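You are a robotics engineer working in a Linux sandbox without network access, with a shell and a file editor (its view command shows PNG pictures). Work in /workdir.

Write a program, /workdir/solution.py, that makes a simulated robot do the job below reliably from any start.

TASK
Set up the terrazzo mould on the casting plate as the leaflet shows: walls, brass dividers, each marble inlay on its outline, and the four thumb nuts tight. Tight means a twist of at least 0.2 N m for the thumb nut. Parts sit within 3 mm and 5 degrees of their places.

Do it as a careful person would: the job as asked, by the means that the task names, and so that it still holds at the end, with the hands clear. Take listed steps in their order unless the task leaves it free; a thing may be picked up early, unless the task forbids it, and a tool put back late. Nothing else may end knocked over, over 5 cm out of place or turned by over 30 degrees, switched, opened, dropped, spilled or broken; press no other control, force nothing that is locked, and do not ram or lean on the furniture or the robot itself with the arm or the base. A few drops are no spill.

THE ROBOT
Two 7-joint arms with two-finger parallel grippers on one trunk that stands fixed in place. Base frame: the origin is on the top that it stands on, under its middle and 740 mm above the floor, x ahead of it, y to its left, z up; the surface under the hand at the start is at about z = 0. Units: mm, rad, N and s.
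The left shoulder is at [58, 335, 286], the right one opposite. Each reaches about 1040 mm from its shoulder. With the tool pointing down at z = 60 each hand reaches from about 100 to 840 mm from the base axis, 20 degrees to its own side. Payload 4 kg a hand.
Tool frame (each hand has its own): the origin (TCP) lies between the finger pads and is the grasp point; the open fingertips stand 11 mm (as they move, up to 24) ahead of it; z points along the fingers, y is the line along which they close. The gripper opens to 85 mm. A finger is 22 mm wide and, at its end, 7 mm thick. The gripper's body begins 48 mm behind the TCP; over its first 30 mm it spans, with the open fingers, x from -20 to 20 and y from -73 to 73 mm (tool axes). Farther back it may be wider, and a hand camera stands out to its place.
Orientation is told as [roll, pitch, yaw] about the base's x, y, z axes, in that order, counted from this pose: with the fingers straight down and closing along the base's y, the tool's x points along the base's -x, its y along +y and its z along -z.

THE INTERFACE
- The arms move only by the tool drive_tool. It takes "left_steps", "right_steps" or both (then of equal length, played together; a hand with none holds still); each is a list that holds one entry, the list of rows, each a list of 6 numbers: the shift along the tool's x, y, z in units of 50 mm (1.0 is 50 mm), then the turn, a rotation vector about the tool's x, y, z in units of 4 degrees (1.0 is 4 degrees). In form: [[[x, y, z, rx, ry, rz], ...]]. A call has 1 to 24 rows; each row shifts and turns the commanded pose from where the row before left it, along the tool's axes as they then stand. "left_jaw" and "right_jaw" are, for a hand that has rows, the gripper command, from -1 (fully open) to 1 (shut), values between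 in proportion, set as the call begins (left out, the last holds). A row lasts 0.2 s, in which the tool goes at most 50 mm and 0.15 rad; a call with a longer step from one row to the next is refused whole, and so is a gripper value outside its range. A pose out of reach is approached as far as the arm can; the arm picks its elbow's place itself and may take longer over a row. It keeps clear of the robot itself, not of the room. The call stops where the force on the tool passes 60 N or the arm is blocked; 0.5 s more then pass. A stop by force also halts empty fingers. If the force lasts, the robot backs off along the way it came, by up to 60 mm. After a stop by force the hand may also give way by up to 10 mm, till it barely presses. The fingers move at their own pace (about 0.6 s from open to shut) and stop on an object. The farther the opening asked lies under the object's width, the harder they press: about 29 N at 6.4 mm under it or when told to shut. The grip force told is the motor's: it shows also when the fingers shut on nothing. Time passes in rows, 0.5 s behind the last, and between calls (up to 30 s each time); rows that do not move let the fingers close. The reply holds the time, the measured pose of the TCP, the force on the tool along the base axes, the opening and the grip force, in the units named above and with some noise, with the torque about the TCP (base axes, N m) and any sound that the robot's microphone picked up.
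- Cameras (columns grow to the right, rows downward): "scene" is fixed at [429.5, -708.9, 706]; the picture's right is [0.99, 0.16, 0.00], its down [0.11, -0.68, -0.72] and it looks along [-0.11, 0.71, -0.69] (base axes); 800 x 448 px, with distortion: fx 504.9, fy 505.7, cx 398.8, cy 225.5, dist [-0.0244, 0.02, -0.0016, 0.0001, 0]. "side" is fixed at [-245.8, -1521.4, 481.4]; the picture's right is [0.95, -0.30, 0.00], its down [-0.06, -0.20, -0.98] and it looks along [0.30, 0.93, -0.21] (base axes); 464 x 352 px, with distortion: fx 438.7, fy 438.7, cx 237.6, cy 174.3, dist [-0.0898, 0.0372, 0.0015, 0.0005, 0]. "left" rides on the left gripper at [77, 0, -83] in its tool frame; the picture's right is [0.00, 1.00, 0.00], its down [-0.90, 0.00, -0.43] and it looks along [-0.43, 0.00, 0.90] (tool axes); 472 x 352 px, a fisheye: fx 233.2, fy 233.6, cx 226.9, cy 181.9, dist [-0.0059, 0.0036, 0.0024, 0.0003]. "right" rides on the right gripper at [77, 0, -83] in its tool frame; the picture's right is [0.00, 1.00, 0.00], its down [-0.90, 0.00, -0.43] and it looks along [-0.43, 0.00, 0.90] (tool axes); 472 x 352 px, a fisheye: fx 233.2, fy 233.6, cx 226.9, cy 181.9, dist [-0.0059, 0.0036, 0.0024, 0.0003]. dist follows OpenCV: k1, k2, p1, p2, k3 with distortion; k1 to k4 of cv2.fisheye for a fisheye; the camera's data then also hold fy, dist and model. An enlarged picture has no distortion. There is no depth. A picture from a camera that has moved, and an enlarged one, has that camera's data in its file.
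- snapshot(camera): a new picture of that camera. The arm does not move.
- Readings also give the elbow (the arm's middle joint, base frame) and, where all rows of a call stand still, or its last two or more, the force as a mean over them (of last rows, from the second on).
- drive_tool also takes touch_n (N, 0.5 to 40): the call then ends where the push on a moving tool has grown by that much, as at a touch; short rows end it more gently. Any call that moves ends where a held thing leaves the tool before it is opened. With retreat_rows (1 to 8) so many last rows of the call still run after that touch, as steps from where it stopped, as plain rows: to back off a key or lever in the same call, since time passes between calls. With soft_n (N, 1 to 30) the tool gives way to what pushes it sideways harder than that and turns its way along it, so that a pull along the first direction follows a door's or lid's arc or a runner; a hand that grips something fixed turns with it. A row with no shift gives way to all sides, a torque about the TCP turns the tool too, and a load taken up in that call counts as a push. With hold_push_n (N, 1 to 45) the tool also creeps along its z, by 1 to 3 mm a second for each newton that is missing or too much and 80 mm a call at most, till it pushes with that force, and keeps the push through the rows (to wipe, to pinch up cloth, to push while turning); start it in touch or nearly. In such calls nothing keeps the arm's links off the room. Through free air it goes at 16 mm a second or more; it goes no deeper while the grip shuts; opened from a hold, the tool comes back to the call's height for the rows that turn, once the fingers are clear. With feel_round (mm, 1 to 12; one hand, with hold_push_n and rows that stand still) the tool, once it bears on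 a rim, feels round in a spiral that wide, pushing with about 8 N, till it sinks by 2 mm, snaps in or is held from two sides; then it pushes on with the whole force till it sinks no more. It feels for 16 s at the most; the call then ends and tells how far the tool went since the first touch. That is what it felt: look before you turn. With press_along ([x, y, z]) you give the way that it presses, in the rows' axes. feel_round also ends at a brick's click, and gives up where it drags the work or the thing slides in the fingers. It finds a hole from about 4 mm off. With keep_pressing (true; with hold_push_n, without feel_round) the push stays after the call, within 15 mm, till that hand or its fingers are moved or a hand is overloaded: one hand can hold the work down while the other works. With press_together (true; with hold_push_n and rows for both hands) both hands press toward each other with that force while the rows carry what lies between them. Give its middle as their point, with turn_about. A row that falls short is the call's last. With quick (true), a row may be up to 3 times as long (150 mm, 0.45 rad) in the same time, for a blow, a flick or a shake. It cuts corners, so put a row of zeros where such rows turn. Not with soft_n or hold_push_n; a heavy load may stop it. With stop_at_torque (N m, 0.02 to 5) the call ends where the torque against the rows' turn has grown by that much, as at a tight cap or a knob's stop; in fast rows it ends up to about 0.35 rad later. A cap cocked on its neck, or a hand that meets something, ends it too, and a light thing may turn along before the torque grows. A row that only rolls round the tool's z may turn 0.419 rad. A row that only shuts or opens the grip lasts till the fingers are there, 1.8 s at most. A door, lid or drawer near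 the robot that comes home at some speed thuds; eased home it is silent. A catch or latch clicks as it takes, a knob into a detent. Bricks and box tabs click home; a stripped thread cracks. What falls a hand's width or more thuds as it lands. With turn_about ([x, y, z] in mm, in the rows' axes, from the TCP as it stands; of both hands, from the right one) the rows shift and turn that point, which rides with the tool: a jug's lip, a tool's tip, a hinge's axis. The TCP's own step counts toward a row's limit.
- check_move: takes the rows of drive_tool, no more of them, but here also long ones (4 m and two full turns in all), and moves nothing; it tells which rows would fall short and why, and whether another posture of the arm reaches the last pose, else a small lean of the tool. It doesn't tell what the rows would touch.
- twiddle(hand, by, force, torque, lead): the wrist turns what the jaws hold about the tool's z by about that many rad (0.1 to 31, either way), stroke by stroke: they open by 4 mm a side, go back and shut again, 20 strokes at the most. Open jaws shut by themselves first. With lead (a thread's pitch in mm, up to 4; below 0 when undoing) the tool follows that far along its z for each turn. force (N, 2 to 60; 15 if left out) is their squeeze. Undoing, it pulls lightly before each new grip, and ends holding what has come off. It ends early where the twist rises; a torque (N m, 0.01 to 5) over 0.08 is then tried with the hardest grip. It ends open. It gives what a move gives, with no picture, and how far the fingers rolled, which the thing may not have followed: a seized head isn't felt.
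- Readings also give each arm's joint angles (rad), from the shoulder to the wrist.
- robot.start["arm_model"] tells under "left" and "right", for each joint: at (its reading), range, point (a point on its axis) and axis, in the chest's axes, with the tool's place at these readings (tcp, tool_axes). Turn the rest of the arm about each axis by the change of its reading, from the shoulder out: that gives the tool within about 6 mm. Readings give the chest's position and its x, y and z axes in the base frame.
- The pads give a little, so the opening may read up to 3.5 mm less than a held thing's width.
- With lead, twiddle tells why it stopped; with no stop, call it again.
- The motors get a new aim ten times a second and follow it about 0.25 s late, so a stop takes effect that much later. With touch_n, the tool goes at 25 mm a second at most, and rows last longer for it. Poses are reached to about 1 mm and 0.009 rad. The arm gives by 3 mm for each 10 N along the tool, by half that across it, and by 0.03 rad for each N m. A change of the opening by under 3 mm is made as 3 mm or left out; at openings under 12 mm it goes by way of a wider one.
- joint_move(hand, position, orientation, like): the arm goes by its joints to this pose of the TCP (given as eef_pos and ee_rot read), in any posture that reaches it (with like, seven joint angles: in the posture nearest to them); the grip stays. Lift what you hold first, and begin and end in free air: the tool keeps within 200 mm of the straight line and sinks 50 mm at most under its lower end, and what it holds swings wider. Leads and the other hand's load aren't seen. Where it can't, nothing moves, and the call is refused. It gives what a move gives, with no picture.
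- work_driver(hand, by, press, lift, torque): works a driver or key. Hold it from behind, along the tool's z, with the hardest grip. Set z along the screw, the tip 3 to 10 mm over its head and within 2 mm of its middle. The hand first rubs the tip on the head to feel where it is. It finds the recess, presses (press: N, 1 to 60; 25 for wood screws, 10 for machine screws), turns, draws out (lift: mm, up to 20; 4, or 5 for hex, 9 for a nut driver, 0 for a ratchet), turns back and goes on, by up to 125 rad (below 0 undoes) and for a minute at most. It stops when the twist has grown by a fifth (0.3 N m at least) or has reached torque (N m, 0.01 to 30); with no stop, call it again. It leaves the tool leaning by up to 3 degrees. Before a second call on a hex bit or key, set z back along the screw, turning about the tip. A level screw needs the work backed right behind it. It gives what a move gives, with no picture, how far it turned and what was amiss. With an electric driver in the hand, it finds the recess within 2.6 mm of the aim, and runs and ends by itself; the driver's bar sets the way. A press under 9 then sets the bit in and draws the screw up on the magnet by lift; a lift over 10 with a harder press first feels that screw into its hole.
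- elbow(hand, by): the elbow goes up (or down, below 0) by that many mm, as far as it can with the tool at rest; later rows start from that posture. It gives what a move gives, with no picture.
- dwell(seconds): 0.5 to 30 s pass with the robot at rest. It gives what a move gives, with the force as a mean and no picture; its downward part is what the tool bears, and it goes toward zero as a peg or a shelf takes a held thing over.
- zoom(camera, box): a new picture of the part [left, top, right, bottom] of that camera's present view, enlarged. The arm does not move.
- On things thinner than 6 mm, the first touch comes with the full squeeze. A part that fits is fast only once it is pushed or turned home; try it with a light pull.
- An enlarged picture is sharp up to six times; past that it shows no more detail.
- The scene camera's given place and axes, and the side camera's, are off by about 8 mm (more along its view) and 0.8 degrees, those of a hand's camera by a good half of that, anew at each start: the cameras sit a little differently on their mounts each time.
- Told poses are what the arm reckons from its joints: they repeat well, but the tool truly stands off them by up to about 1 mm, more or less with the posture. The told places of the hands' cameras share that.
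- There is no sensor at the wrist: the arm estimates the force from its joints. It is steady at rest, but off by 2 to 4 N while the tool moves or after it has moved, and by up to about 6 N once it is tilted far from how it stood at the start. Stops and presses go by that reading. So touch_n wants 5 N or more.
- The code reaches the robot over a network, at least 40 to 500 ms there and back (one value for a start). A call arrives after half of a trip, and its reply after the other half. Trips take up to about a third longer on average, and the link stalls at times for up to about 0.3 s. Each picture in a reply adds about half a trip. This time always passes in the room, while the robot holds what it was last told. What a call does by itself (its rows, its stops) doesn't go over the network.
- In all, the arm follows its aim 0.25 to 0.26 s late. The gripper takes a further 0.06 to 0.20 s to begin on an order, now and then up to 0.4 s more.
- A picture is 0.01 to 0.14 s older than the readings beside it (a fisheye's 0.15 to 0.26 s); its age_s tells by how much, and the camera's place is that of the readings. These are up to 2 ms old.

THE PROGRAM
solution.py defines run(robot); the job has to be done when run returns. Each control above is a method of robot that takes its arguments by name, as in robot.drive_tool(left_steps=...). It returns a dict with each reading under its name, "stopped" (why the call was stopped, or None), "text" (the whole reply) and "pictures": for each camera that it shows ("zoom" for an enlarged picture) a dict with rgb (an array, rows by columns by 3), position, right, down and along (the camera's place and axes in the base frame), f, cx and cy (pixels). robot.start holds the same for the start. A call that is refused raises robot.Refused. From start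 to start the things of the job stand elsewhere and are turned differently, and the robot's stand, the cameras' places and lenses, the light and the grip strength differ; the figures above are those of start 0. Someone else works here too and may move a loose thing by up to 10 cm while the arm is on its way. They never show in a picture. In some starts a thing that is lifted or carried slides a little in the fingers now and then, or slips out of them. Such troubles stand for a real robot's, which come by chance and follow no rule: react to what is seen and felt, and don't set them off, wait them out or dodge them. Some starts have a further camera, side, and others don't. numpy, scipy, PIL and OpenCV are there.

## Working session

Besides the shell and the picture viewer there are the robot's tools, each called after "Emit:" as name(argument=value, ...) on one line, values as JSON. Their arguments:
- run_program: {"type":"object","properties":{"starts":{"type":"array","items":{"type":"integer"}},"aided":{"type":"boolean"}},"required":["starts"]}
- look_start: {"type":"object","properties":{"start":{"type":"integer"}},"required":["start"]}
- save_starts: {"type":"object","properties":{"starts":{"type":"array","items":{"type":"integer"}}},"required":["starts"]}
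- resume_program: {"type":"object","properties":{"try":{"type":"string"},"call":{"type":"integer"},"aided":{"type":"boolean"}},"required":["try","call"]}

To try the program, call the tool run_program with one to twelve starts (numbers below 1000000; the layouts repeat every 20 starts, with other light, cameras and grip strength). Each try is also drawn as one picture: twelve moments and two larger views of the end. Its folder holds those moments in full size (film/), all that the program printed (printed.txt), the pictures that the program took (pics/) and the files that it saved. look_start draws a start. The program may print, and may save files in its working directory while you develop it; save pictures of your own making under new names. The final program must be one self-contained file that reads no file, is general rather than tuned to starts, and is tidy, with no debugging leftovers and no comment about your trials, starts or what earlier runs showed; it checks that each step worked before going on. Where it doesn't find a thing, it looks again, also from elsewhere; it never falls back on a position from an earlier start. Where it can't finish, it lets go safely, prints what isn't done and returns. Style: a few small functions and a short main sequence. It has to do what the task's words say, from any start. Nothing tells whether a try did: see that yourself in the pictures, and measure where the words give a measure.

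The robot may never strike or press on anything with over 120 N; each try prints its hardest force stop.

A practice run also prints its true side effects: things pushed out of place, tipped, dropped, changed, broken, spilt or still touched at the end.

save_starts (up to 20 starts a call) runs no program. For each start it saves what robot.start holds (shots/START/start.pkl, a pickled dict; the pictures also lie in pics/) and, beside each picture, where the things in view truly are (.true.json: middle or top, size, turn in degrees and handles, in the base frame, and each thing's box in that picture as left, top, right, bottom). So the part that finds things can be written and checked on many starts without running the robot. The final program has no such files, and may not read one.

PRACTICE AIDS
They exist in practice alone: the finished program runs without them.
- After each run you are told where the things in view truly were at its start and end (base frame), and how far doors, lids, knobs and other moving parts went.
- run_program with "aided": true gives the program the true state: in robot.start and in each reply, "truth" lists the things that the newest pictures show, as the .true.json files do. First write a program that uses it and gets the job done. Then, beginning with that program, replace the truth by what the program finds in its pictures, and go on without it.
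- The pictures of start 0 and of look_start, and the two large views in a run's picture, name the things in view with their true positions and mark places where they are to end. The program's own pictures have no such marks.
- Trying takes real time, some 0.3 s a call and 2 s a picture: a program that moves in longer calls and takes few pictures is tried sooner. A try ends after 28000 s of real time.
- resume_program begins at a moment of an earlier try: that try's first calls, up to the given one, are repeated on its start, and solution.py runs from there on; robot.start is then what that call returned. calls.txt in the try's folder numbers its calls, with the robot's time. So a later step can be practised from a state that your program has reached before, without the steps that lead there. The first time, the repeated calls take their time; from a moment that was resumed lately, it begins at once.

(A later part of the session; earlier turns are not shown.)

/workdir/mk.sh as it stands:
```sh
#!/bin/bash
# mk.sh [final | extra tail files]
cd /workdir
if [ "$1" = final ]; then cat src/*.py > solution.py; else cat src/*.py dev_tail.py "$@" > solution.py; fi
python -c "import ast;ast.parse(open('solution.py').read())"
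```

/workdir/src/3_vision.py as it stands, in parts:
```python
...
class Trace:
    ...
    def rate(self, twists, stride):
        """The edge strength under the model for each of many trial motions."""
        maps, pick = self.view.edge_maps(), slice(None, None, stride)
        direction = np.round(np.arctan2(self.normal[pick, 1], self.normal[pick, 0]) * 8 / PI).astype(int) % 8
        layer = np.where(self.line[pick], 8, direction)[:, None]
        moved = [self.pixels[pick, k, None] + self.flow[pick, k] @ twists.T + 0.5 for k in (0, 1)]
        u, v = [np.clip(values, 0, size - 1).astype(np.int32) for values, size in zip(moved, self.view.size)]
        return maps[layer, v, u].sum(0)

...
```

```bash
cd /workdir; sed -i 's/for each of many trial motions/for each of many small motions/' src/3_vision.py; ./mk.sh final; cp solution.py old/final_036.py; cat src/3_vision.py src/6_planning.py; python - <<'E'
import ast,re
s=open('/workdir/solution.py').read()
t=ast.parse(s)
names=[n.name for n in ast.walk(t) if isinstance(n,(ast.FunctionDef,ast.ClassDef))]
for n in t.body:
    if isinstance(n,ast.Assign):
        names+=[x.id for tt in n.targets for x in ast.walk(tt) if isinstance(x,ast.Name)]
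print([n for n in names if len(re.findall(r'\b'+n+r'\b',s))<2])
E
```

```text
# ---------------------------------------------------------------- pictures and fitting

SCATTER = np.random.default_rng(0).uniform(-1, 1, (100, 60, 6)) * np.linspace(0, 1, 60)[:, None] ** 0.3


@dataclass
class Camera:
    """What is known of a hand's camera: its pose in the tool frame, and its colour cast."""
    mount: np.ndarray
    balance: np.ndarray = field(default_factory=lambda: np.ones(3))


def told_pose(picture):
    pose = np.eye(4)
    pose[:3] = np.c_[picture["right"], picture["down"], picture["along"], picture["position"]]
    return pose


class View:
    """An enlarged picture, with the solids of the hand that stand in its way."""

    def __init__(self, picture, camera, tool, gap):
        self.camera, self.tool, self.hand = camera, tool, [solid.moved(tool) for solid in hand_solids(gap)]
        self.focal, self.centre = picture["f"], np.array([picture["cx"], picture["cy"]])
        rgb = picture["rgb"].astype(np.float32)
        self.rgb = cv2.GaussianBlur(rgb * (170 / np.percentile(rgb.mean(2), 70)), (0, 0), 0.9)
        self.size = np.array(rgb.shape[1::-1])
        self.maps = None

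    @property
    def pose(self):
        return self.tool @ self.camera.mount

    def pixels(self, points):
        local = apply(inverse(self.pose), points)
        return local[..., :2] / np.maximum(local[..., 2:], 1.0) * self.focal + self.centre

    def sees(self, points, solids=()):
        pixels = self.pixels(points)
        seen = ((pixels > 3) & (pixels < self.size - 4)).all(-1)
        for solid in [*self.hand, *solids]:
            seen[seen] = ~solid.hides(points[seen], self.pose[:3, 3])
        return seen

    def sample(self, pixels, image=None):
        pixels = pixels.astype(np.float32)
        return cv2.remap(self.rgb if image is None else image, pixels[..., 0], pixels[..., 1], cv2.INTER_CUBIC,
                         borderMode=cv2.BORDER_REPLICATE)

    def edge_maps(self):
        """How much each pixel looks like a step, in eight directions, and like a dark line."""
        if self.maps is None:
            gy, gx = np.gradient(self.rgb, axis=(0, 1))
            steps = np.array([norm(gx * np.cos(a) + gy * np.sin(a)) for a in np.arange(8) * PI / 8], np.float32)
            steps = np.maximum(steps - 0.7 * np.roll(steps, 4, 0), 0)
            line = cv2.morphologyEx(self.rgb.mean(2), cv2.MORPH_BLACKHAT, np.ones((9, 9), np.uint8))
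            self.maps = np.array([cv2.GaussianBlur(m / (m + 12), (0, 0), 1.0) for m in [*steps, line]])
        return self.maps


class Trace:
    """A model's edges as they should lie in one view, and how they move with the model."""

    def __init__(self, view, edges, pose, solids):
        eye = apply(inverse(pose), view.pose[:3, 3])
        ray = unit(eye - edges[:, :3])
        first, second = (ray * edges[:, 6:9]).sum(1), (ray * edges[:, 9:12]).sum(1)
        facing = np.where(edges[:, 12] == 2, first * second < 0, np.maximum(first, second) > 0.12)
        edges = edges[facing & (norm(np.cross(ray, edges[:, 3:6])) > 0.2)]
        edges = edges[view.sees(apply(pose, edges[:, :3]), solids)]
        self.view, self.points, self.line = view, edges[:, :3], edges[:, 12] == 1
        self.pixels = self.project(pose)
        self.normal = unit(view.pixels(apply(pose, self.points + edges[:, 3:6] * 0.1)) - self.pixels)[:, ::-1] * [1, -1]
        self.flow = np.stack([(self.project(pose @ motion(d * 1e-4)) - self.pixels) * 1e4 for d in np.eye(6)], -1)

    def project(self, pose):
        return self.view.pixels(apply(pose, self.points))

    def rate(self, twists, stride):
        """The edge strength under the model for each of many small motions."""
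        maps, pick = self.view.edge_maps(), slice(None, None, stride)
        direction = np.round(np.arctan2(self.normal[pick, 1], self.normal[pick, 0]) * 8 / PI).astype(int) % 8
        layer = np.where(self.line[pick], 8, direction)[:, None]
        moved = [self.pixels[pick, k, None] + self.flow[pick, k] @ twists.T + 0.5 for k in (0, 1)]
        u, v = [np.clip(values, 0, size - 1).astype(np.int32) for values, size in zip(moved, self.view.size)]
        return maps[layer, v, u].sum(0)

    def peaks(self):
        """Across each sample: where the picture has edges (in pixels) and how clear they are."""
        offsets = np.arange(-6, 6.1, 0.5)
        across = self.pixels[:, None] + offsets[:, None] * self.normal[:, None]
        along = self.normal[:, None, ::-1] * [1, -1]
        colours = np.mean([self.view.sample(across + k * along) for k in (-1, 0, 1)], 0)
        grey = colours.mean(2)
        step = norm(colours[:, 2:] - colours[:, :-2])[:, 2:-2]
        dark = grey[:, 6:] + grey[:, :-6] - 2 * grey[:, 3:-3]
        response = np.where(self.line[:, None], dark, step)
        a, b, c = response[:, :-2], response[:, 1:-1], response[:, 2:]
        is_peak = (b > a) & (b >= c) & (b > 0)
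        where = offsets[4:-4] + 0.25 * (a - c) / np.where(is_peak, a - 2 * b + c, np.inf)
        return where, np.where(is_peak, b ** 2 / (b ** 2 + 7.0 ** 2), 0)


def traces_of(views, kind, pose, solids):
    solids = [*solids, *(solid.moved(pose) for solid in kind.core)]
    traces = [Trace(view, kind.edges, pose, solids) for view in views]
    return [trace for trace in traces if len(trace.points) >= 6]


def search(traces, slack):
    """The best motion within the slack, from a grid; a coarse grid is refined round its best nodes."""
    speed = np.percentile(norm(np.vstack([t.flow for t in traces]).transpose(0, 2, 1)), 80, axis=0) + 1e-6
    pitch = 2.0
    while np.prod(2 * (slack * speed // pitch) + 1) > 25000:
        pitch *= 1.1
    twists = grid(*[np.arange(-n, n + 1) * pitch / s for n, s in zip(slack * speed // pitch, speed)])
    stride = sum(len(t.points) for t in traces) // 250 + 1
    while True:
        rating = sum(trace.rate(twists, stride) for trace in traces) * (1 - 0.02 * ((twists / (slack + 1e-9)) ** 2).sum(1))
        if pitch < 3:
            return twists[np.argmax(rating)]
        pitch /= 1.4
        twists = np.clip(twists[np.argsort(-rating)[:100], None] + SCATTER * pitch / speed, -slack, slack).reshape(-1, 6)


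def refine(traces, slack, strayed, widths):
    """The motion that draws the model onto the nearest edges, and each sample's support."""
    slope = np.vstack([(t.flow * t.normal[..., None]).sum(1) for t in traces])
    where, clear = [np.vstack(part) for part in zip(*[t.peaks() for t in traces])]
    blur = np.maximum(1, 0.33 * norm(slope[:, :3]))[:, None]     # bevels widen an edge that is seen from close by
    prior, twist = 12 / (slack + 1e-7) ** 2, np.zeros(6)
    for width in widths:
        match = clear * np.exp(-0.5 * ((where - (slope @ twist)[:, None]) / (width * blur)) ** 2)
        share = match / (match.sum(1, keepdims=True) + 0.3)
        twist = np.linalg.solve(slope.T @ (slope * share.sum(1)[:, None]) + np.diag(prior * 0.1),
                                slope.T @ (share * where).sum(1) - prior * 0.1 * strayed)
    return twist, (clear * (np.abs(where - (slope @ twist)[:, None]) < 1.2 * blur)).max(1)


def fit(views, kind, guess, slack, solids=()):
    """The thing of this kind near the guess; slack bounds its shift and turn in its own axes.

    Its score is the share of its visible edges that the pictures bear out.
    """
    slack = np.array(slack, float) * [1, 1, 1, 1, 1, kind.symmetry > 0]
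    traces = traces_of(views, kind, guess, solids)
    if not traces:
        return Thing(kind, guess, 0.0)
    pose, support = guess @ motion(search(traces, slack)), [0.0]
    for widths in ((2, 1.7, 1.4, 1.2), (1.2, 1, 0.8, 0.8)):
        traces = traces_of(views, kind, pose, solids)
        if traces:
            twist, support = refine(traces, slack, between(guess, pose), widths)
            pose = pose @ motion(twist)
    return Thing(kind, pose, np.sum(support) / (len(support) + 4))


def best(things):
    """The thing with the highest score; its score is 0 if there is none."""
    return max(things, key=lambda thing: thing.score, default=Thing(None, frame(), 0.0))


# ---------------------------------------------------------------- choosing how to take a thing

RELAY = 8.0                      # the cost of setting a thing down on the way
SIGHT_LINE = np.outer(np.linspace(0.3, 1, 12), (77, 0, -83))    # from the TCP to the hand's camera
OFFSETS = {SIDE_WALL: (0, 25, 45, 70), END_WALL: (0, 20, 45), LONG_DIVIDER: (0, 25, 45, 75), SHORT_DIVIDER: (0, 20, 40)}
DEPTHS = ((18, 0), (13, 0.3), (9.5, 1), (7, 2), (5.5, 3))    # how far the fingertips reach down a thing, and the cost


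@dataclass(eq=False)
class Plan:
    cost: float
    arm: Arm
    thing: Thing
    pose: np.ndarray             # the thing's, turned so that the fingers close along its y
    grip: np.ndarray             # the tool's pose in that frame
    opening: float
    way: np.ndarray              # from the grasp to the place from which the hand looks and comes
    target: np.ndarray = None    # None: the thing has to be set down and taken anew

    @property
    def grasp(self):
        return self.pose @ self.grip

    @property
    def hover(self):
        return frame(*self.way) @ self.grasp


def width_of(kind):
    return 2 * kind.half[1]


def release_gap(kind):
    return max(13.0, width_of(kind) + 3.6)


def grip_on(kind, offset, depth, spin, pitch=0, roll=0):
    return (frame(offset, 0, kind.height - depth + 5) @ spin @ DOWN @ turn(0, np.radians(roll))
            @ turn(1, np.radians(pitch)) @ frame(z=5 - tip_reach(width_of(kind))))


def squaring(kind, grip):
    """The turn by which pads that come at a slant set the thing parallel to them."""
    pinch = frame(*apply(grip, [0, 0, tip_reach(width_of(kind)) - 5]))
    return pinch @ turn(0, np.arctan(grip[2, 1] / grip[1, 1])) @ inverse(pinch)


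def lowest_of(kind, grip):
    """The height of the hand's lowest point when it holds the thing with this grip."""
    return apply(grip, hand_points(width_of(kind)))[:, 2].min()


def both_ways(offsets):
    return sorted({sign * offset for offset in offsets for sign in (1, -1)})


def upright_grips(kind):
    rolls = (0, 12, -12, 24, -24) if kind in (SIDE_WALL, END_WALL, LONG_DIVIDER) else (0,)
    spins = HALF_TURNS if kind.symmetry == 1 else HALF_TURNS[:1]
    for offset, (depth, cost), spin, pitch, roll in itertools.product(
            both_ways(OFFSETS.get(kind, (0,))), DEPTHS, spins, range(-60, 61, 15), rolls):
        if depth <= kind.height - 6:
            lean = RELAY + abs(pitch) / 15 + abs(roll) / 2 if pitch or roll else 0
            yield cost + (offset / 30) ** 2 + (offset < 0) + lean, grip_on(kind, offset, depth, spin, pitch, roll)


def edge_grips(kind):
    """Grips on a long part that lies flat. They lean outward: only a finger's corner gets a hold on a divider."""
    for offset, spin, pitch in itertools.product(both_ways((4, 15, 30, 45)), HALF_TURNS, both_ways((12, 25))):
        grip = grip_on(kind, offset, min(13, kind.height), spin, pitch)
        if grip[0, 2] * offset < 0:
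            yield abs(offset) / 15 + abs(pitch) / 10, raised(grip, max(0, 1.2 - lowest_of(kind, grip)))


def waist_grips(kind):
    """Grips across the axis of a small fallen part; the cheap ones lean so that they can right it."""
    waist = apply(kind.rest, np.outer(np.linspace(8 if kind.part is NUT else 1, kind.part.height - 1, 12), [0, 0, 1]))
    for offset, (depth, _), spin, pitch in itertools.product(both_ways((0, 1.5, 3.5, 6)), DEPTHS, HALF_TURNS, range(-60, 61, 15)):
        grip = grip_on(kind, offset, depth, spin, pitch)
        grip = raised(grip, max(0, 2 - lowest_of(kind, grip)))
        x, _, z = apply(inverse(grip), waist).T
        covered = np.mean((np.abs(x) < 9) & (z < tip_reach(width_of(kind)) - 1.5))
        if covered > 0.4:
            slant = -apply(grip, SIGHT_LINE[-1])[2] / 60
            yield 2 + 4 * (1 - covered) + slant + RELAY * (not rights(kind, grip)), grip


def righted(thing):
    """The fallen thing in the frame that it has once it is righted."""
    kind = thing.kind
    return Thing(kind.righted, thing.pose @ kind.rest @ inverse(kind.righted.rest))


def rights(kind, grip):
    """Whether the hand stays off the bench as it stands the fallen thing up with this grip."""
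    tool = inverse(righted(Thing(kind, frame())).pose) @ grip
    return tool[2, 2] < -0.45 and lowest_of(kind, tool) > 2


@functools.cache
def grips_of(kind):
    """The tool's possible poses in the thing's frame, each with its cost, the cheapest first."""
    grips = upright_grips if not kind.righted else waist_grips if kind.small else edge_grips
    return sorted(grips(kind), key=lambda grip: grip[0])


def crowding(room):
    return np.inf if room < 1.0 else 0.7 * max(0, 6 - room)


def best_target(arm, kind, grip, target, solids):
    """The cost and the best of the alike ways round in which the arm can set the thing at the target."""
    if kind.righted or grip[2, 2] > -0.999:
        return 0, None
    hand, options = apply(grip, hand_points(release_gap(kind))), [(np.inf, None)]
    for pose in (target @ spin for spin in kind.turns):
        strain = max(arm.strain(raised(pose @ grip, height)) for height in (0, 60))
        if strain < np.inf:
            options.append((strain + crowding(clearance(apply(pose, hand), solids)), pose))
    cost, pose = min(options, key=lambda option: option[0])
    return RELAY if pose is None else cost, pose


def approaches(arm, thing, grip, solids):
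    """The ways in which the arm can come at the thing with this grip, each with its cost and opening."""
    kind, grasp = thing.kind, thing.pose @ grip
    upright = grasp[2, 2] < -0.999
    for direction in [np.array([0, 0, 1.0])] + ([] if upright else [-grasp[:3, 2]]):
        way = direction * (50 + 0.6 * kind.half[0])
        strain = max(arm.strain(grasp), arm.strain(frame(*way) @ grasp))
        if strain == np.inf or not upright and clearance(apply(frame(*way / 5) @ thing.pose, kind.skin), solids) < 1:
            continue
        steps = np.outer((0, 0.2, 0.4, 0.7, 1), way)[:, None]
        strain += RELAY * (clearance(apply(grasp, SIGHT_LINE) + steps[:3], solids) < 0)
        for spare in (15, 8):
            opening = max(13, width_of(kind) + spare)
            hand = apply(grasp, hand_points(opening))
            if upright or clearance(hand + steps, thing.solids) > 1:
                cost = crowding(clearance(hand, solids))
                if cost < np.inf:
                    yield strain + max(cost, crowding(clearance(hand + steps[1:], solids))) + 0.1 * (15 - spare), opening, way


def plans_for(arms, thing, target, solids, ceiling=np.inf):
    """Plans to take the thing to the target or at least to pick it up, the cheapest first."""
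    kind, waiting = thing.kind, []
    for grip_cost, grip in grips_of(kind):
        waiting.sort(key=lambda plan: plan.cost)
        while waiting and waiting[0].cost <= grip_cost + 1:
            yield waiting.pop(0)
        if grip_cost >= ceiling:
            break
        for arm in arms:
            end_cost, end = best_target(arm, kind, grip, target, solids)
            for pose in (thing.pose @ spin for spin in kind.turns):
                trip = min(0.8, norm(between(arm.pose, raised(pose @ grip, 50)) / [400, 400, 400, 3, 3, 3]))
                waiting += [Plan(grip_cost + end_cost + trip + cost, arm, thing, pose, grip, opening, way, end)
                            for cost, opening, way in approaches(arm, Thing(kind, pose), grip, solids) if cost < np.inf]
    yield from sorted(waiting, key=lambda plan: plan.cost)


def ways_out(thing, solids):
    """The level shifts along which a hemmed-in thing slides till a stretch of it has room for the fingers, the best first."""
    kind, foot = thing.kind, apply(thing.pose, thing.kind.skin)
    foot[:, 2] = foot[:, 2].min() + 3
    stretches = [foot[np.abs(kind.skin[:, 0] - x) < 25] for x in both_ways((0, min(45, 0.7 * kind.half[0])))]
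    solids = [solid for solid in solids if apply(solid.pose, grid(*np.outer(solid.half, (-1, 1))))[:, 2].max() > foot[0, 2] + 1]

    def room(shift):
        return min(25, max(clearance(stretch + shift, solids) for stretch in stretches))

    tightest, present, options = clearance(foot, solids), room(0), []
    for angle in heading(thing.pose) + np.arange(48) * PI / 24:
        for length in np.r_[3:30:3, 30:90 if kind.small else 300:10]:
            shift = length * frame(yaw=angle)[:3, 0]
            if clearance(foot + shift, solids) < min(0, tightest) - 1:
                break
            options.append((room(shift) - present - 0.03 * length, shift))
    return [shift for gain, shift in sorted(options, key=lambda option: -option[0]) if gain > 1]


def pressing(arms, thing, shift, solids):
    """The arm and the tool's pose for pressing on top of the thing all along the shift, if there are any."""
    kind, axis, options = thing.kind, np.argmax(np.abs(thing.pose[2, :3])), []
    top = apply(thing.pose, [0, 0, kind.half[2]]) + [0, 0, kind.half[axis] / abs(thing.pose[2, axis])]
    steps = np.outer(np.linspace(0, 1, int(norm(shift) / 20) + 3), shift)
    for arm, ahead, spin in itertools.product(arms, (0, 3), heading(thing.pose) + np.arange(24) * PI / 12):
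        pose = frame(*top + ahead * unit(shift), spin) @ DOWN @ frame(z=-tip_reach(0))
        strain = max(arm.strain(frame(*way) @ pose) for way in ((0, 0, 40), *steps))
        if strain < np.inf:
            room = clearance(apply(pose, hand_points(0)) + steps[:, None] + (0, 0, 0.5), solids)
            options.append((strain + crowding(room) + 0.1 * ahead, arm, pose))
    return [(arm, pose) for cost, arm, pose in heapq.nsmallest(1, options, key=lambda option: option[0]) if cost < np.inf]


def best_drag(arms, thing, target, solids):
    """The arm, its pose and the shift that draw the thing out; if that can be, to where it can be picked up."""
    drags = ((*press, shift) for shift in ways_out(thing, solids)[:150] for press in pressing(arms, thing, shift, solids))
    drags = list(itertools.islice(drags, 20))
    if not drags:
        raise Trouble(f"there is no way to take the {thing.kind.name}")
    return max(drags, key=lambda drag: any(plans_for(arms, Thing(thing.kind, frame(*drag[2]) @ thing.pose), target, solids)))


def free_spot(arm, target, solids):
    """A place on the bench for the arm's load; if there is one, a place from which it can go on to the target."""
    kind, grip = arm.load.kind, inverse(arm.load.pose)
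    spots = [frame(x, y, 0, yaw) for x, y, yaw in grid(np.arange(160, 600, 40), np.arange(-440, 441, 40), np.arange(12) * PI / 6)]
    spots = [spot for spot in spots if max(arm.strain(raised(spot @ grip, height)) for height in (0, 80)) < 1.5]
    spots.sort(key=lambda spot: norm((spot - arm.pose)[:2, 3]) + norm((spot - target)[:2, 3])
               + 20 * norm(between(arm.pose, spot @ grip)[3:]))
    hand, others = apply(grip, hand_points(release_gap(kind) + 10)), [solid for solid in solids if solid is not TABLE]

    def leads_on(spot):
        plan = next(plans_for([arm, arm.mate], Thing(kind, spot), target, solids, RELAY), None)
        return plan and (plan.target is not None or kind.righted)

    for room, test in ((35, leads_on), (15, leads_on), (8, np.any)):
        roomy = [spot for spot in spots
                 if clearance(apply(spot, kind.skin), others) > room and clearance(apply(spot, hand), others) > 10]
        for spot in filter(test, roomy[:20] + roomy[20::len(roomy) // 40 + 1]):
            return spot
    raise Trouble(f"no room to set down the {kind.name}")


def meetings(giver, load):
    """The two tools' poses for handing the load over, aslant above the bench, the easiest first."""
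    taker, held_at, options = giver.mate, inverse(load.pose)[0, 3], []
    offset = -np.sign(held_at) * np.clip(62 - abs(held_at), 0, load.kind.half[0] - 21)
    places = grid((330, 400), (0, 70, -70), np.arange(24) * PI / 12, (-PI / 4, PI / 4))
    for (x, y, yaw, roll), spin in itertools.product(places, HALF_TURNS):
        pose = frame(x, y, 190, yaw) @ turn(0, roll)
        give, take = pose @ inverse(load.pose), pose @ grip_on(load.kind, offset, 11, spin)
        if give[2, 2] < -0.4:
            apart = giver.side * (take[1, 2] - give[1, 2])
            options.append((giver.strain(give) + taker.strain(take) + taker.strain(take @ frame(z=-70)) - 3 * apart, give, take))
    return [(give, take) for cost, give, take in sorted(options, key=lambda option: option[0]) if cost < np.inf]
['__post_init__']
```

Emit:
run_program(starts=[104,105,106,107,108,109,110,111,112,113,114,115])

```text
start 104: the program ran to its end; ended at 1935 s after 785 calls; force stops 0; side effects: none; picture: runs/036_start104/film.png
truly, at the start (base frame, mm): side wall middle [365.0, 110.0, 14.0], turned 171.0 degrees; end wall middle [348.0, 431.0, 14.0], turned 47.0 degrees; side wall middle [266.0, 189.0, 14.0], turned -178.0 degrees; end wall middle [215.0, 322.0, 14.0], turned 1.0 degrees; long divider middle [378.0, -299.0, 12.0], turned 0.0 degrees; short divider middle [385.0, -370.0, 18.0], turned 0.0 degrees; short divider middle [385.0, -410.0, 18.0], turned 0.0 degrees; short divider middle [385.0, -450.0, 18.0], turned 0.0 degrees; round inlay middle [285.0, -422.0, 12.0], turned 75.0 degrees; round inlay middle [327.0, 254.0, 12.0], turned 88.0 degrees; square inlay middle [215.0, 15.0, 12.0], turned 124.0 degrees; square inlay middle [201.0, -134.0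, 12.0], turned -17.0 degrees; round inlay middle [267.0, -156.0, 12.0], turned -1.0 degrees; round inlay middle [97.0, -136.0, 12.0], turned -6.0 degrees; hexagon inlay middle [205.0, -56.0, 12.0], turned 76.0 degrees; hexagon inlay middle [247.0, -337.0, 12.0], turned 73.0 degrees
truly, at the end (base frame, mm): side wall middle [315.0, -100.0, 29.0], turned -90.0 degrees; end wall middle [385.0, -221.0, 29.0], turned 0.0 degrees; side wall middle [456.0, -100.0, 29.0], turned 90.0 degrees; end wall middle [385.0, 21.0, 29.0], turned 180.0 degrees; long divider middle [386.0, -100.0, 27.0], turned -90.0 degrees; short divider middle [386.0, -100.0, 27.0], turned 0.0 degrees; short divider middle [386.0, -42.0, 27.0], turned 0.0 degrees; short divider middle [386.0, -158.0, 27.0], turned 0.0 degrees; round inlay middle [357.0, -13.0, 27.0], turned 76.0 degrees; round inlay middle [415.0, -187.0, 27.0], turned 43.0 degrees; square inlay middle [357.0, -71.0, 27.0], turned 44.0 degrees; square inlay middle [415.0, -130.0, 27.0], turned 135.0 degrees; round inlay middle [415.0, -72.0, 27.0], turned 133.0 degrees; round inlay middle [356.0, -129.0, 27.0], turned -141.0 degrees; hexagon inlay middle [415.0, -13.0, 27.0], turned 30.0 degrees; hexagon inlay middle [356.0, -187.0, 27.0], turned -30.0 degrees

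start 105: the program ran to its end; ended at 2037 s after 736 calls; force stops 0; side effects: none; picture: runs/036_start105/film.png
truly, at the start (base frame, mm): side wall middle [299.0, 186.0, 14.0], turned -167.0 degrees; end wall middle [364.0, 355.0, 14.0], turned 168.0 degrees; side wall middle [307.0, 300.0, 14.0], turned 178.0 degrees; end wall middle [259.0, 487.0, 14.0], turned -169.0 degrees; long divider middle [392.0, -230.0, 18.0], turned 0.0 degrees; short divider middle [385.0, -270.0, 18.0], turned 0.0 degrees; short divider middle [385.0, -310.0, 18.0], turned 0.0 degrees; short divider middle [385.0, -350.0, 18.0], turned 0.0 degrees; round inlay middle [256.0, 8.0, 12.0], turned -26.0 degrees; round inlay middle [523.0, 215.0, 12.0], turned -85.0 degrees; square inlay middle [110.0, 49.0, 12.0], turned 110.0 degrees; square inlay middle [84.0, -172.0, 12.0], turned 132.0 degrees; round inlay middle [271.0, 90.0, 12.0], turned -25.0 degrees; round inlay middle [179.0, -48.0, 12.0], turned 167.0 degrees; hexagon inlay middle [175.0, 99.0, 12.0], turned -163.0 degrees; hexagon inlay middle [201.0, -278.0, 12.0], turned 116.0 degrees
truly, at the end (base frame, mm): side wall middle [315.0, 0.0, 29.0], turned -90.0 degrees; end wall middle [385.0, -121.0, 29.0], turned 0.0 degrees; side wall middle [456.0, 0.0, 29.0], turned 90.0 degrees; end wall middle [385.0, 120.0, 29.0], turned 180.0 degrees; long divider middle [386.0, 0.0, 27.0], turned 90.0 degrees; short divider middle [386.0, -58.0, 27.0], turned 0.0 degrees; short divider middle [386.0, 0.0, 27.0], turned 0.0 degrees; short divider middle [386.0, 57.0, 27.0], turned 180.0 degrees; round inlay middle [414.0, -87.0, 27.0], turned -56.0 degrees; round inlay middle [357.0, 86.0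, 27.0], turned -130.0 degrees; square inlay middle [357.0, 29.0, 27.0], turned -136.0 degrees; square inlay middle [415.0, -30.0, 27.0], turned -135.0 degrees; round inlay middle [356.0, -29.0, 27.0], turned -71.0 degrees; round inlay middle [414.0, 29.0, 27.0], turned -148.0 degrees; hexagon inlay middle [414.0, 87.0, 27.0], turned 150.0 degrees; hexagon inlay middle [357.0, -87.0, 27.0], turned -151.0 degrees

start 106: the program ran to its end; ended at 2024 s after 849 calls; force stops 0; side effects: none; picture: runs/036_start106/film.png
truly, at the start (base frame, mm): side wall middle [248.0, 181.0, 14.0], turned -1.0 degrees; end wall middle [372.0, 441.0, 14.0], turned -66.0 degrees; side wall middle [376.0, 248.0, 14.0], turned 180.0 degrees; end wall middle [228.0, 441.0, 14.0], turned -7.0 degrees; long divider middle [377.0, -203.0, 12.0], turned -1.0 degrees; short divider middle [385.0, -270.0, 18.0], turned 0.0 degrees; short divider middle [385.0, -310.0, 18.0], turned 0.0 degrees; short divider middle [385.0, -350.0, 18.0], turned 0.0 degrees; round inlay middle [303.0, -411.0, 12.0], turned -95.0 degrees; round inlay middle [212.0, 366.0, 12.0], turned 176.0 degrees; square inlay middle [502.0, 148.0, 12.0], turned -3.0 degrees; square inlay middle [203.0, 15.0, 12.0], turned 121.0 degrees; round inlay middle [518.0, -154.0, 12.0], turned -27.0 degrees; round inlay middle [514.0, -56.0, 12.0], turned -112.0 degrees; hexagon inlay middle [170.0, 91.0, 12.0], turned 66.0 degrees; hexagon inlay middle [117.0, -210.0, 12.0], turned 6.0 degrees
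truly, at the end (base frame, mm): side wall middle [315.0, 0.0, 29.0], turned -90.0 degrees; end wall middle [385.0, -121.0, 29.0], turned 0.0 degrees; side wall middle [455.0, 0.0, 29.0], turned 90.0 degrees; end wall middle [386.0, 121.0, 29.0], turned 180.0 degrees; long divider middle [385.0, 0.0, 27.0], turned 90.0 degrees; short divider middle [384.0, -58.0, 27.0], turned 0.0 degrees; short divider middle [386.0, 57.0, 27.0], turned 180.0 degrees; short divider middle [385.0, 0.0, 27.0], turned 0.0 degrees; round inlay middle [414.0, -87.0, 27.0], turned -50.0 degrees; round inlay middle [356.0, 87.0, 27.0], turned -124.0 degrees; square inlay middle [356.0, 29.0, 27.0], turned -136.0 degrees; square inlay middle [414.0, -30.0, 27.0], turned 45.0 degrees; round inlay middle [415.0, 28.0, 27.0], turned -27.0 degrees; round inlay middle [356.0, -29.0, 27.0], turned -142.0 degrees; hexagon inlay middle [356.0, -88.0, 27.0], turned 90.0 degrees; hexagon inlay middle [415.0, 86.0, 27.0], turned 89.0 degrees

start 107: the program ran to its end; ended at 2121 s after 825 calls; force stops 0; side effects: none; picture: runs/036_start107/film.png
truly, at the start (base frame, mm): side wall middle [385.0, 25.0, 14.0], turned 180.0 degrees; end wall middle [540.0, 294.0, 14.0], turned -101.0 degrees; side wall middle [469.0, 84.0, 14.0], turned -174.0 degrees; end wall middle [412.0, 298.0, 14.0], turned 59.0 degrees; long divider middle [284.0, -374.0, 12.0], turned -2.0 degrees; short divider middle [385.0, -470.0, 18.0], turned 0.0 degrees; short divider middle [385.0, -510.0, 18.0], turned 0.0 degrees; short divider middle [385.0, -550.0, 18.0], turned 0.0 degrees; round inlay middle [159.0, -316.0, 12.0], turned 74.0 degrees; round inlay middle [116.0, 62.0,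 12.0], turned 57.0 degrees; square inlay middle [261.0, -152.0, 12.0], turned 160.0 degrees; square inlay middle [132.0, -474.0, 12.0], turned -67.0 degrees; round inlay middle [229.0, -310.0, 12.0], turned 61.0 degrees; round inlay middle [441.0, -394.0, 12.0], turned -119.0 degrees; hexagon inlay middle [264.0, -57.0, 12.0], turned 111.0 degrees; hexagon inlay middle [242.0, -490.0, 12.0], turned -73.0 degrees
truly, at the end (base frame, mm): side wall middle [455.0, -200.0, 29.0], turned 90.0 degrees; end wall middle [385.0, -79.0, 29.0], turned 180.0 degrees; side wall middle [314.0, -200.0, 29.0], turned -90.0 degrees; end wall middle [385.0, -321.0, 29.0], turned 0.0 degrees; long divider middle [385.0, -200.0, 27.0], turned -90.0 degrees; short divider middle [385.0, -142.0, 27.0], turned 0.0 degrees; short divider middle [385.0, -200.0, 27.0], turned 0.0 degrees; short divider middle [384.0, -258.0, 27.0], turned 0.0 degrees; round inlay middle [356.0, -113.0, 27.0], turned -105.0 degrees; round inlay middle [414.0, -287.0, 27.0], turned -4.0 degrees; square inlay middle [415.0, -229.0, 27.0], turned -46.0 degrees; square inlay middle [356.0, -171.0, 27.0], turned -46.0 degrees; round inlay middle [356.0, -230.0, 27.0], turned -75.0 degrees; round inlay middle [414.0, -171.0, 27.0], turned 106.0 degrees; hexagon inlay middle [415.0, -113.0, 27.0], turned -150.0 degrees; hexagon inlay middle [356.0, -287.0, 27.0], turned 90.0 degrees

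start 108: the program ran to its end; ended at 2181 s after 796 calls; force stops 0; side effects: none; picture: runs/036_start108/film.png
truly, at the start (base frame, mm): side wall middle [369.0, 135.0, 14.0], turned 179.0 degrees; end wall middle [519.0, 354.0, 14.0], turned -102.0 degrees; side wall middle [274.0, 231.0, 14.0], turned -1.0 degrees; end wall middle [415.0, 352.0, 14.0], turned 39.0 degrees; long divider middle [396.0, -250.0, 12.0], turned -7.0 degrees; short divider middle [385.0, -320.0, 18.0], turned 0.0 degrees; short divider middle [385.0, -360.0, 18.0], turned 0.0 degrees; short divider middle [385.0, -400.0, 18.0], turned 0.0 degrees; round inlay middle [190.0, -97.0, 12.0], turned -170.0 degrees; round inlay middle [356.0, 466.0, 12.0], turned 117.0 degrees; square inlay middle [106.0, -243.0, 12.0], turned -134.0 degrees; square inlay middle [291.0, -368.0, 12.0], turned -66.0 degrees; round inlay middle [191.0, -53.0, 12.0], turned -87.0 degrees; round inlay middle [148.0, 89.0, 12.0], turned -21.0 degrees; hexagon inlay middle [164.0, -212.0, 12.0], turned -94.0 degrees; hexagon inlay middle [209.0, 82.0, 12.0], turned 3.0 degrees
truly, at the end (base frame, mm): side wall middle [456.0, -50.0, 29.0], turned 90.0 degrees; end wall middle [385.0, 70.0, 29.0], turned 180.0 degrees; side wall middle [315.0, -50.0, 29.0], turned -90.0 degrees; end wall middle [385.0, -172.0, 29.0], turned 0.0 degrees; long divider middle [385.0, -50.0, 27.0], turned -90.0 degrees; short divider middle [385.0, 8.0, 27.0], turned 0.0 degrees; short divider middle [385.0, -50.0, 27.0], turned 0.0 degrees; short divider middle [384.0, -108.0, 27.0], turned 0.0 degrees; round inlay middle [414.0, -137.0, 27.0], turned -80.0 degrees; round inlay middle [356.0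, 37.0, 27.0], turned 72.0 degrees; square inlay middle [356.0, -21.0, 27.0], turned 44.0 degrees; square inlay middle [414.0, -79.0, 27.0], turned -46.0 degrees; round inlay middle [414.0, -22.0, 27.0], turned -42.0 degrees; round inlay middle [356.0, -78.0, 27.0], turned -66.0 degrees; hexagon inlay middle [357.0, -138.0, 27.0], turned -31.0 degrees; hexagon inlay middle [414.0, 36.0, 27.0], turned -30.0 degrees

start 109: the program ran to its end; ended at 2615 s after 1005 calls; force stops 0; side effects: none; picture: runs/036_start109/film.png
truly, at the start (base frame, mm): side wall middle [388.0, 86.0, 14.0], turned 179.0 degrees; end wall middle [633.0, 188.0, 14.0], turned 107.0 degrees; side wall middle [270.0, 300.0, 14.0], turned -93.0 degrees; end wall middle [414.0, 383.0, 14.0], turned 74.0 degrees; long divider middle [385.0, -380.0, 18.0], turned 0.0 degrees; short divider middle [385.0, -420.0, 18.0], turned 0.0 degrees; short divider middle [385.0, -460.0, 18.0], turned 0.0 degrees; short divider middle [385.0, -500.0, 18.0], turned 0.0 degrees; round inlay middle [171.0, -164.0, 12.0], turned -60.0 degrees; round inlay middle [385.0, 272.0, 12.0], turned -38.0 degrees; square inlay middle [327.0, 152.0, 12.0], turned -157.0 degrees; square inlay middle [417.0, -331.0, 12.0], turned -95.0 degrees; round inlay middle [219.0, -458.0, 12.0], turned -38.0 degrees; round inlay middle [498.0, -91.0, 12.0], turned -103.0 degrees; hexagon inlay middle [209.0, -8.0, 12.0], turned 57.0 degrees; hexagon inlay middle [257.0, -201.0, 12.0], turned 4.0 degrees
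truly, at the end (base frame, mm): side wall middle [315.0, -150.0, 29.0], turned -90.0 degrees; end wall middle [386.0, -29.0, 29.0], turned 180.0 degrees; side wall middle [455.0, -150.0, 29.0], turned 90.0 degrees; end wall middle [385.0, -271.0, 29.0], turned 0.0 degrees; long divider middle [386.0, -150.0, 27.0], turned -90.0 degrees; short divider middle [385.0, -150.0, 27.0], turned 0.0 degrees; short divider middle [386.0, -208.0, 27.0], turned 0.0 degrees; short divider middle [386.0, -92.0, 27.0], turned -180.0 degrees; round inlay middle [356.0, -63.0, 27.0], turned -150.0 degrees; round inlay middle [415.0, -237.0, 27.0], turned -83.0 degrees; square inlay middle [415.0, -179.0, 27.0], turned 134.0 degrees; square inlay middle [356.0, -121.0, 27.0], turned 135.0 degrees; round inlay middle [357.0, -179.0, 27.0], turned -38.0 degrees; round inlay middle [414.0, -120.0, 27.0], turned -148.0 degrees; hexagon inlay middle [414.0, -63.0, 27.0], turned -150.0 degrees; hexagon inlay middle [357.0, -237.0, 27.0], turned -91.0 degrees

start 110: the program ran to its end; ended at 2119 s after 788 calls; force stops 0; side effects: none; picture: runs/036_start110/film.png
truly, at the start (base frame, mm): side wall middle [358.0, 111.0, 14.0], turned 9.0 degrees; end wall middle [90.0, 107.0, 14.0], turned -74.0 degrees; side wall middle [372.0, 379.0, 14.0], turned 0.0 degrees; end wall middle [670.0, 45.0, 14.0], turned 179.0 degrees; long divider middle [385.0, -380.0, 18.0], turned 0.0 degrees; short divider middle [385.0, -420.0, 18.0], turned 0.0 degrees; short divider middle [385.0, -460.0, 18.0], turned 0.0 degrees; short divider middle [385.0, -500.0, 18.0], turned 0.0 degrees; round inlay middle [225.0, -304.0, 12.0], turned -154.0 degrees; round inlay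 middle [251.0, -167.0, 12.0], turned -128.0 degrees; square inlay middle [517.0, -69.0, 12.0], turned -152.0 degrees; square inlay middle [508.0, -199.0, 12.0], turned 25.0 degrees; round inlay middle [268.0, 26.0, 12.0], turned -151.0 degrees; round inlay middle [189.0, -356.0, 12.0], turned 31.0 degrees; hexagon inlay middle [223.0, -107.0, 12.0], turned -169.0 degrees; hexagon inlay middle [101.0, -88.0, 12.0], turned -100.0 degrees
truly, at the end (base frame, mm): side wall middle [316.0, -150.0, 29.0], turned -90.0 degrees; end wall middle [385.0, -271.0, 29.0], turned 0.0 degrees; side wall middle [456.0, -150.0, 29.0], turned 90.0 degrees; end wall middle [385.0, -29.0, 29.0], turned -180.0 degrees; long divider middle [385.0, -150.0, 27.0], turned -90.0 degrees; short divider middle [385.0, -92.0, 27.0], turned 0.0 degrees; short divider middle [385.0, -150.0, 27.0], turned 0.0 degrees; short divider middle [385.0, -208.0, 27.0], turned 0.0 degrees; round inlay middle [356.0, -63.0, 27.0], turned 25.0 degrees; round inlay middle [415.0, -237.0, 27.0], turned -83.0 degrees; square inlay middle [414.0, -180.0, 27.0], turned 134.0 degrees; square inlay middle [356.0, -121.0, 27.0], turned 136.0 degrees; round inlay middle [414.0, -122.0, 27.0], turned -135.0 degrees; round inlay middle [356.0, -179.0, 27.0], turned -104.0 degrees; hexagon inlay middle [414.0, -63.0, 27.0], turned -30.0 degrees; hexagon inlay middle [356.0, -238.0, 27.0], turned -91.0 degrees

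start 111: the program ran to its end; ended at 2332 s after 823 calls; force stops 0; side effects: none; picture: runs/036_start111/film.png
truly, at the start (base frame, mm): side wall middle [385.0, 25.0, 14.0], turned 180.0 degrees; end wall middle [160.0, 211.0, 14.0], turned 75.0 degrees; side wall middle [248.0, 93.0, 14.0], turned 0.0 degrees; end wall middle [303.0, 258.0, 14.0], turned 91.0 degrees; long divider middle [299.0, -374.0, 12.0], turned -2.0 degrees; short divider middle [385.0, -470.0, 18.0], turned 0.0 degrees; short divider middle [385.0, -510.0, 18.0], turned 0.0 degrees; short divider middle [385.0, -550.0, 18.0], turned 0.0 degrees; round inlay middle [161.0, -163.0, 12.0], turned -138.0 degrees; round inlay middle [31.0, -90.0, 12.0], turned 162.0 degrees; square inlay middle [279.0, -421.0, 12.0], turned 99.0 degrees; square inlay middle [187.0, -550.0, 12.0], turned 16.0 degrees; round inlay middle [266.0, -200.0, 12.0], turned -168.0 degrees; round inlay middle [513.0, -111.0, 12.0], turned -137.0 degrees; hexagon inlay middle [231.0, -249.0, 12.0], turned -179.0 degrees; hexagon inlay middle [229.0, -102.0, 12.0], turned -90.0 degrees
truly, at the end (base frame, mm): side wall middle [456.0, -200.0, 29.0], turned 90.0 degrees; end wall middle [385.0, -321.0, 29.0], turned 0.0 degrees; side wall middle [315.0, -200.0, 29.0], turned -90.0 degrees; end wall middle [384.0, -79.0, 29.0], turned -180.0 degrees; long divider middle [385.0, -200.0, 27.0], turned -90.0 degrees; short divider middle [386.0, -201.0, 27.0], turned 0.0 degrees; short divider middle [385.0, -142.0, 27.0], turned 0.0 degrees; short divider middle [385.0, -258.0, 27.0], turned 0.0 degrees; round inlay middle [415.0, -288.0, 27.0], turned 42.0 degrees; round inlay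 middle [355.0, -113.0, 27.0], turned 118.0 degrees; square inlay middle [356.0, -172.0, 27.0], turned -135.0 degrees; square inlay middle [414.0, -230.0, 27.0], turned 44.0 degrees; round inlay middle [356.0, -229.0, 27.0], turned 57.0 degrees; round inlay middle [415.0, -171.0, 27.0], turned -93.0 degrees; hexagon inlay middle [357.0, -287.0, 27.0], turned -89.0 degrees; hexagon inlay middle [414.0, -113.0, 27.0], turned 90.0 degrees

start 112: the program ran to its end; ended at 2056 s after 789 calls; force stops 0; side effects: none; picture: runs/036_start112/film.png
truly, at the start (base frame, mm): side wall middle [396.0, 106.0, 14.0], turned -175.0 degrees; end wall middle [150.0, 188.0, 14.0], turned 37.0 degrees; side wall middle [378.0, 175.0, 14.0], turned -179.0 degrees; end wall middle [366.0, 396.0, 14.0], turned -63.0 degrees; long divider middle [385.0, -330.0, 18.0], turned 0.0 degrees; short divider middle [385.0, -370.0, 18.0], turned 0.0 degrees; short divider middle [385.0, -410.0, 18.0], turned 0.0 degrees; short divider middle [385.0, -450.0, 18.0], turned 0.0 degrees; round inlay middle [287.0, -387.0, 12.0], turned -76.0 degrees; round inlay middle [145.0, 14.0, 12.0], turned 115.0 degrees; square inlay middle [220.0, -312.0, 12.0], turned 73.0 degrees; square inlay middle [93.0, -227.0, 12.0], turned -106.0 degrees; round inlay middle [226.0, -47.0, 12.0], turned 129.0 degrees; round inlay middle [204.0, -103.0, 12.0], turned -147.0 degrees; hexagon inlay middle [188.0, 310.0, 12.0], turned 88.0 degrees; hexagon inlay middle [513.0, -186.0, 12.0], turned -143.0 degrees
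truly, at the end (base frame, mm): side wall middle [314.0, -100.0, 29.0], turned -90.0 degrees; end wall middle [385.0, -221.0, 29.0], turned 0.0 degrees; side wall middle [455.0, -100.0, 29.0], turned 90.0 degrees; end wall middle [385.0, 21.0, 29.0], turned 180.0 degrees; long divider middle [385.0, -100.0, 27.0], turned -90.0 degrees; short divider middle [384.0, -158.0, 27.0], turned 0.0 degrees; short divider middle [385.0, -100.0, 27.0], turned 0.0 degrees; short divider middle [385.0, -42.0, 27.0], turned 0.0 degrees; round inlay middle [355.0, -13.0, 27.0], turned -166.0 degrees; round inlay middle [414.0, -188.0, 27.0], turned 70.0 degrees; square inlay middle [415.0, -129.0, 27.0], turned 135.0 degrees; square inlay middle [356.0, -71.0, 27.0], turned -45.0 degrees; round inlay middle [414.0, -70.0, 27.0], turned -6.0 degrees; round inlay middle [355.0, -129.0, 27.0], turned 78.0 degrees; hexagon inlay middle [356.0, -187.0, 27.0], turned 151.0 degrees; hexagon inlay middle [414.0, -13.0, 27.0], turned -30.0 degrees

start 113: the program ran to its end; ended at 2047 s after 753 calls; force stops 0; side effects: none; picture: runs/036_start113/film.png
truly, at the start (base frame, mm): side wall middle [385.0, 125.0, 14.0], turned 180.0 degrees; end wall middle [436.0, 238.0, 14.0], turned 17.0 degrees; side wall middle [378.0, 177.0, 14.0], turned -176.0 degrees; end wall middle [370.0, 325.0, 14.0], turned -147.0 degrees; long divider middle [385.0, -330.0, 18.0], turned 0.0 degrees; short divider middle [385.0, -370.0, 18.0], turned 0.0 degrees; short divider middle [385.0, -410.0, 18.0], turned 0.0 degrees; short divider middle [385.0, -450.0, 18.0], turned 0.0 degrees; round inlay middle [135.0, -10.0, 12.0], turned -132.0 degrees; round inlay middle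 [183.0, -146.0, 12.0], turned 135.0 degrees; square inlay middle [217.0, 22.0, 12.0], turned -174.0 degrees; square inlay middle [135.0, -319.0, 12.0], turned 77.0 degrees; round inlay middle [290.0, -449.0, 12.0], turned -2.0 degrees; round inlay middle [129.0, -106.0, 12.0], turned -176.0 degrees; hexagon inlay middle [78.0, 121.0, 12.0], turned -62.0 degrees; hexagon inlay middle [301.0, -284.0, 12.0], turned 33.0 degrees
truly, at the end (base frame, mm): side wall middle [315.0, -100.0, 29.0], turned -90.0 degrees; end wall middle [386.0, 21.0, 29.0], turned 180.0 degrees; side wall middle [456.0, -100.0, 29.0], turned 90.0 degrees; end wall middle [385.0, -221.0, 29.0], turned 0.0 degrees; long divider middle [385.0, -100.0, 27.0], turned -90.0 degrees; short divider middle [385.0, -100.0, 27.0], turned 0.0 degrees; short divider middle [385.0, -42.0, 27.0], turned 0.0 degrees; short divider middle [385.0, -158.0, 27.0], turned 0.0 degrees; round inlay middle [414.0, -188.0, 27.0], turned -177.0 degrees; round inlay middle [356.0, -12.0, 27.0], turned -1.0 degrees; square inlay middle [414.0, -129.0, 27.0], turned 135.0 degrees; square inlay middle [356.0, -71.0, 27.0], turned -45.0 degrees; round inlay middle [355.0, -129.0, 27.0], turned 43.0 degrees; round inlay middle [414.0, -71.0, 27.0], turned -131.0 degrees; hexagon inlay middle [414.0, -14.0, 27.0], turned 30.0 degrees; hexagon inlay middle [356.0, -186.0, 27.0], turned 29.0 degrees

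start 114: the program ran to its end; ended at 2127 s after 870 calls; force stops 0; side effects: none; picture: runs/036_start114/film.png
truly, at the start (base frame, mm): side wall middle [380.0, 25.0, 14.0], turned 180.0 degrees; end wall middle [362.0, 174.0, 14.0], turned -162.0 degrees; side wall middle [400.0, 99.0, 14.0], turned 176.0 degrees; end wall middle [173.0, 159.0, 14.0], turned 34.0 degrees; long divider middle [385.0, -430.0, 18.0], turned 0.0 degrees; short divider middle [385.0, -470.0, 18.0], turned 0.0 degrees; short divider middle [385.0, -510.0, 18.0], turned 0.0 degrees; short divider middle [385.0, -550.0, 18.0], turned 0.0 degrees; round inlay middle [301.0, -400.0, 12.0], turned -2.0 degrees; round inlay middle [178.0, -136.0, 12.0], turned -116.0 degrees; square inlay middle [186.0, -209.0, 12.0], turned -105.0 degrees; square inlay middle [246.0, -313.0, 12.0], turned 36.0 degrees; round inlay middle [363.0, -393.0, 12.0], turned 112.0 degrees; round inlay middle [140.0, -32.0, 12.0], turned -30.0 degrees; hexagon inlay middle [193.0, -375.0, 12.0], turned 10.0 degrees; hexagon inlay middle [92.0, -445.0, 12.0], turned 95.0 degrees
truly, at the end (base frame, mm): side wall middle [314.0, -200.0, 29.0], turned -90.0 degrees; end wall middle [385.0, -80.0, 29.0], turned 180.0 degrees; side wall middle [456.0, -200.0, 29.0], turned 90.0 degrees; end wall middle [385.0, -322.0, 29.0], turned 0.0 degrees; long divider middle [385.0, -200.0, 27.0], turned -90.0 degrees; short divider middle [384.0, -142.0, 27.0], turned 0.0 degrees; short divider middle [385.0, -258.0, 27.0], turned 0.0 degrees; short divider middle [385.0, -200.0, 27.0], turned 0.0 degrees; round inlay middle [355.0, -113.0, 27.0], turned 12.0 degrees; round inlay middle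 [414.0, -286.0, 27.0], turned -26.0 degrees; square inlay middle [415.0, -229.0, 27.0], turned 45.0 degrees; square inlay middle [356.0, -172.0, 27.0], turned 45.0 degrees; round inlay middle [414.0, -171.0, 27.0], turned -23.0 degrees; round inlay middle [356.0, -229.0, 27.0], turned 150.0 degrees; hexagon inlay middle [414.0, -113.0, 27.0], turned 30.0 degrees; hexagon inlay middle [356.0, -287.0, 27.0], turned -90.0 degrees

start 115: the program ran to its end; ended at 2432 s after 846 calls; force stops 0; side effects: none; picture: runs/036_start115/film.png
truly, at the start (base frame, mm): side wall middle [285.0, 225.0, 14.0], turned -180.0 degrees; end wall middle [345.0, 446.0, 14.0], turned 79.0 degrees; side wall middle [309.0, 315.0, 14.0], turned -4.0 degrees; end wall middle [231.0, 497.0, 14.0], turned -24.0 degrees; long divider middle [285.0, -230.0, 18.0], turned 0.0 degrees; short divider middle [285.0, -270.0, 18.0], turned 0.0 degrees; short divider middle [285.0, -310.0, 18.0], turned 0.0 degrees; short divider middle [285.0, -350.0, 18.0], turned 0.0 degrees; round inlay middle [180.0, -194.0, 12.0], turned 173.0 degrees; round inlay middle [121.0, -138.0, 12.0], turned 67.0 degrees; square inlay middle [105.0, -251.0, 12.0], turned 100.0 degrees; square inlay middle [392.0, -186.0, 12.0], turned 30.0 degrees; round inlay middle [276.0, -189.0, 12.0], turned 136.0 degrees; round inlay middle [116.0, 33.0, 12.0], turned 61.0 degrees; hexagon inlay middle [55.0, -151.0, 12.0], turned -40.0 degrees; hexagon inlay middle [166.0, 157.0, 12.0], turned -52.0 degrees
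truly, at the end (base frame, mm): side wall middle [215.0, 0.0, 29.0], turned -90.0 degrees; end wall middle [286.0, -121.0, 29.0], turned 0.0 degrees; side wall middle [356.0, 0.0, 29.0], turned 90.0 degrees; end wall middle [285.0, 121.0, 29.0], turned -180.0 degrees; long divider middle [285.0, 0.0, 27.0], turned 90.0 degrees; short divider middle [285.0, 58.0, 27.0], turned 0.0 degrees; short divider middle [285.0, 0.0, 27.0], turned 0.0 degrees; short divider middle [286.0, -59.0, 27.0], turned -180.0 degrees; round inlay middle [255.0, 87.0, 27.0], turned -8.0 degrees; round inlay middle [314.0, -88.0, 27.0], turned 157.0 degrees; square inlay middle [256.0, 28.0, 27.0], turned 45.0 degrees; square inlay middle [314.0, -29.0, 27.0], turned 45.0 degrees; round inlay middle [315.0, 29.0, 27.0], turned -179.0 degrees; round inlay middle [257.0, -29.0, 27.0], turned 1.0 degrees; hexagon inlay middle [256.0, -88.0, 27.0], turned -150.0 degrees; hexagon inlay middle [314.0, 87.0, 27.0], turned -149.0 degrees
```

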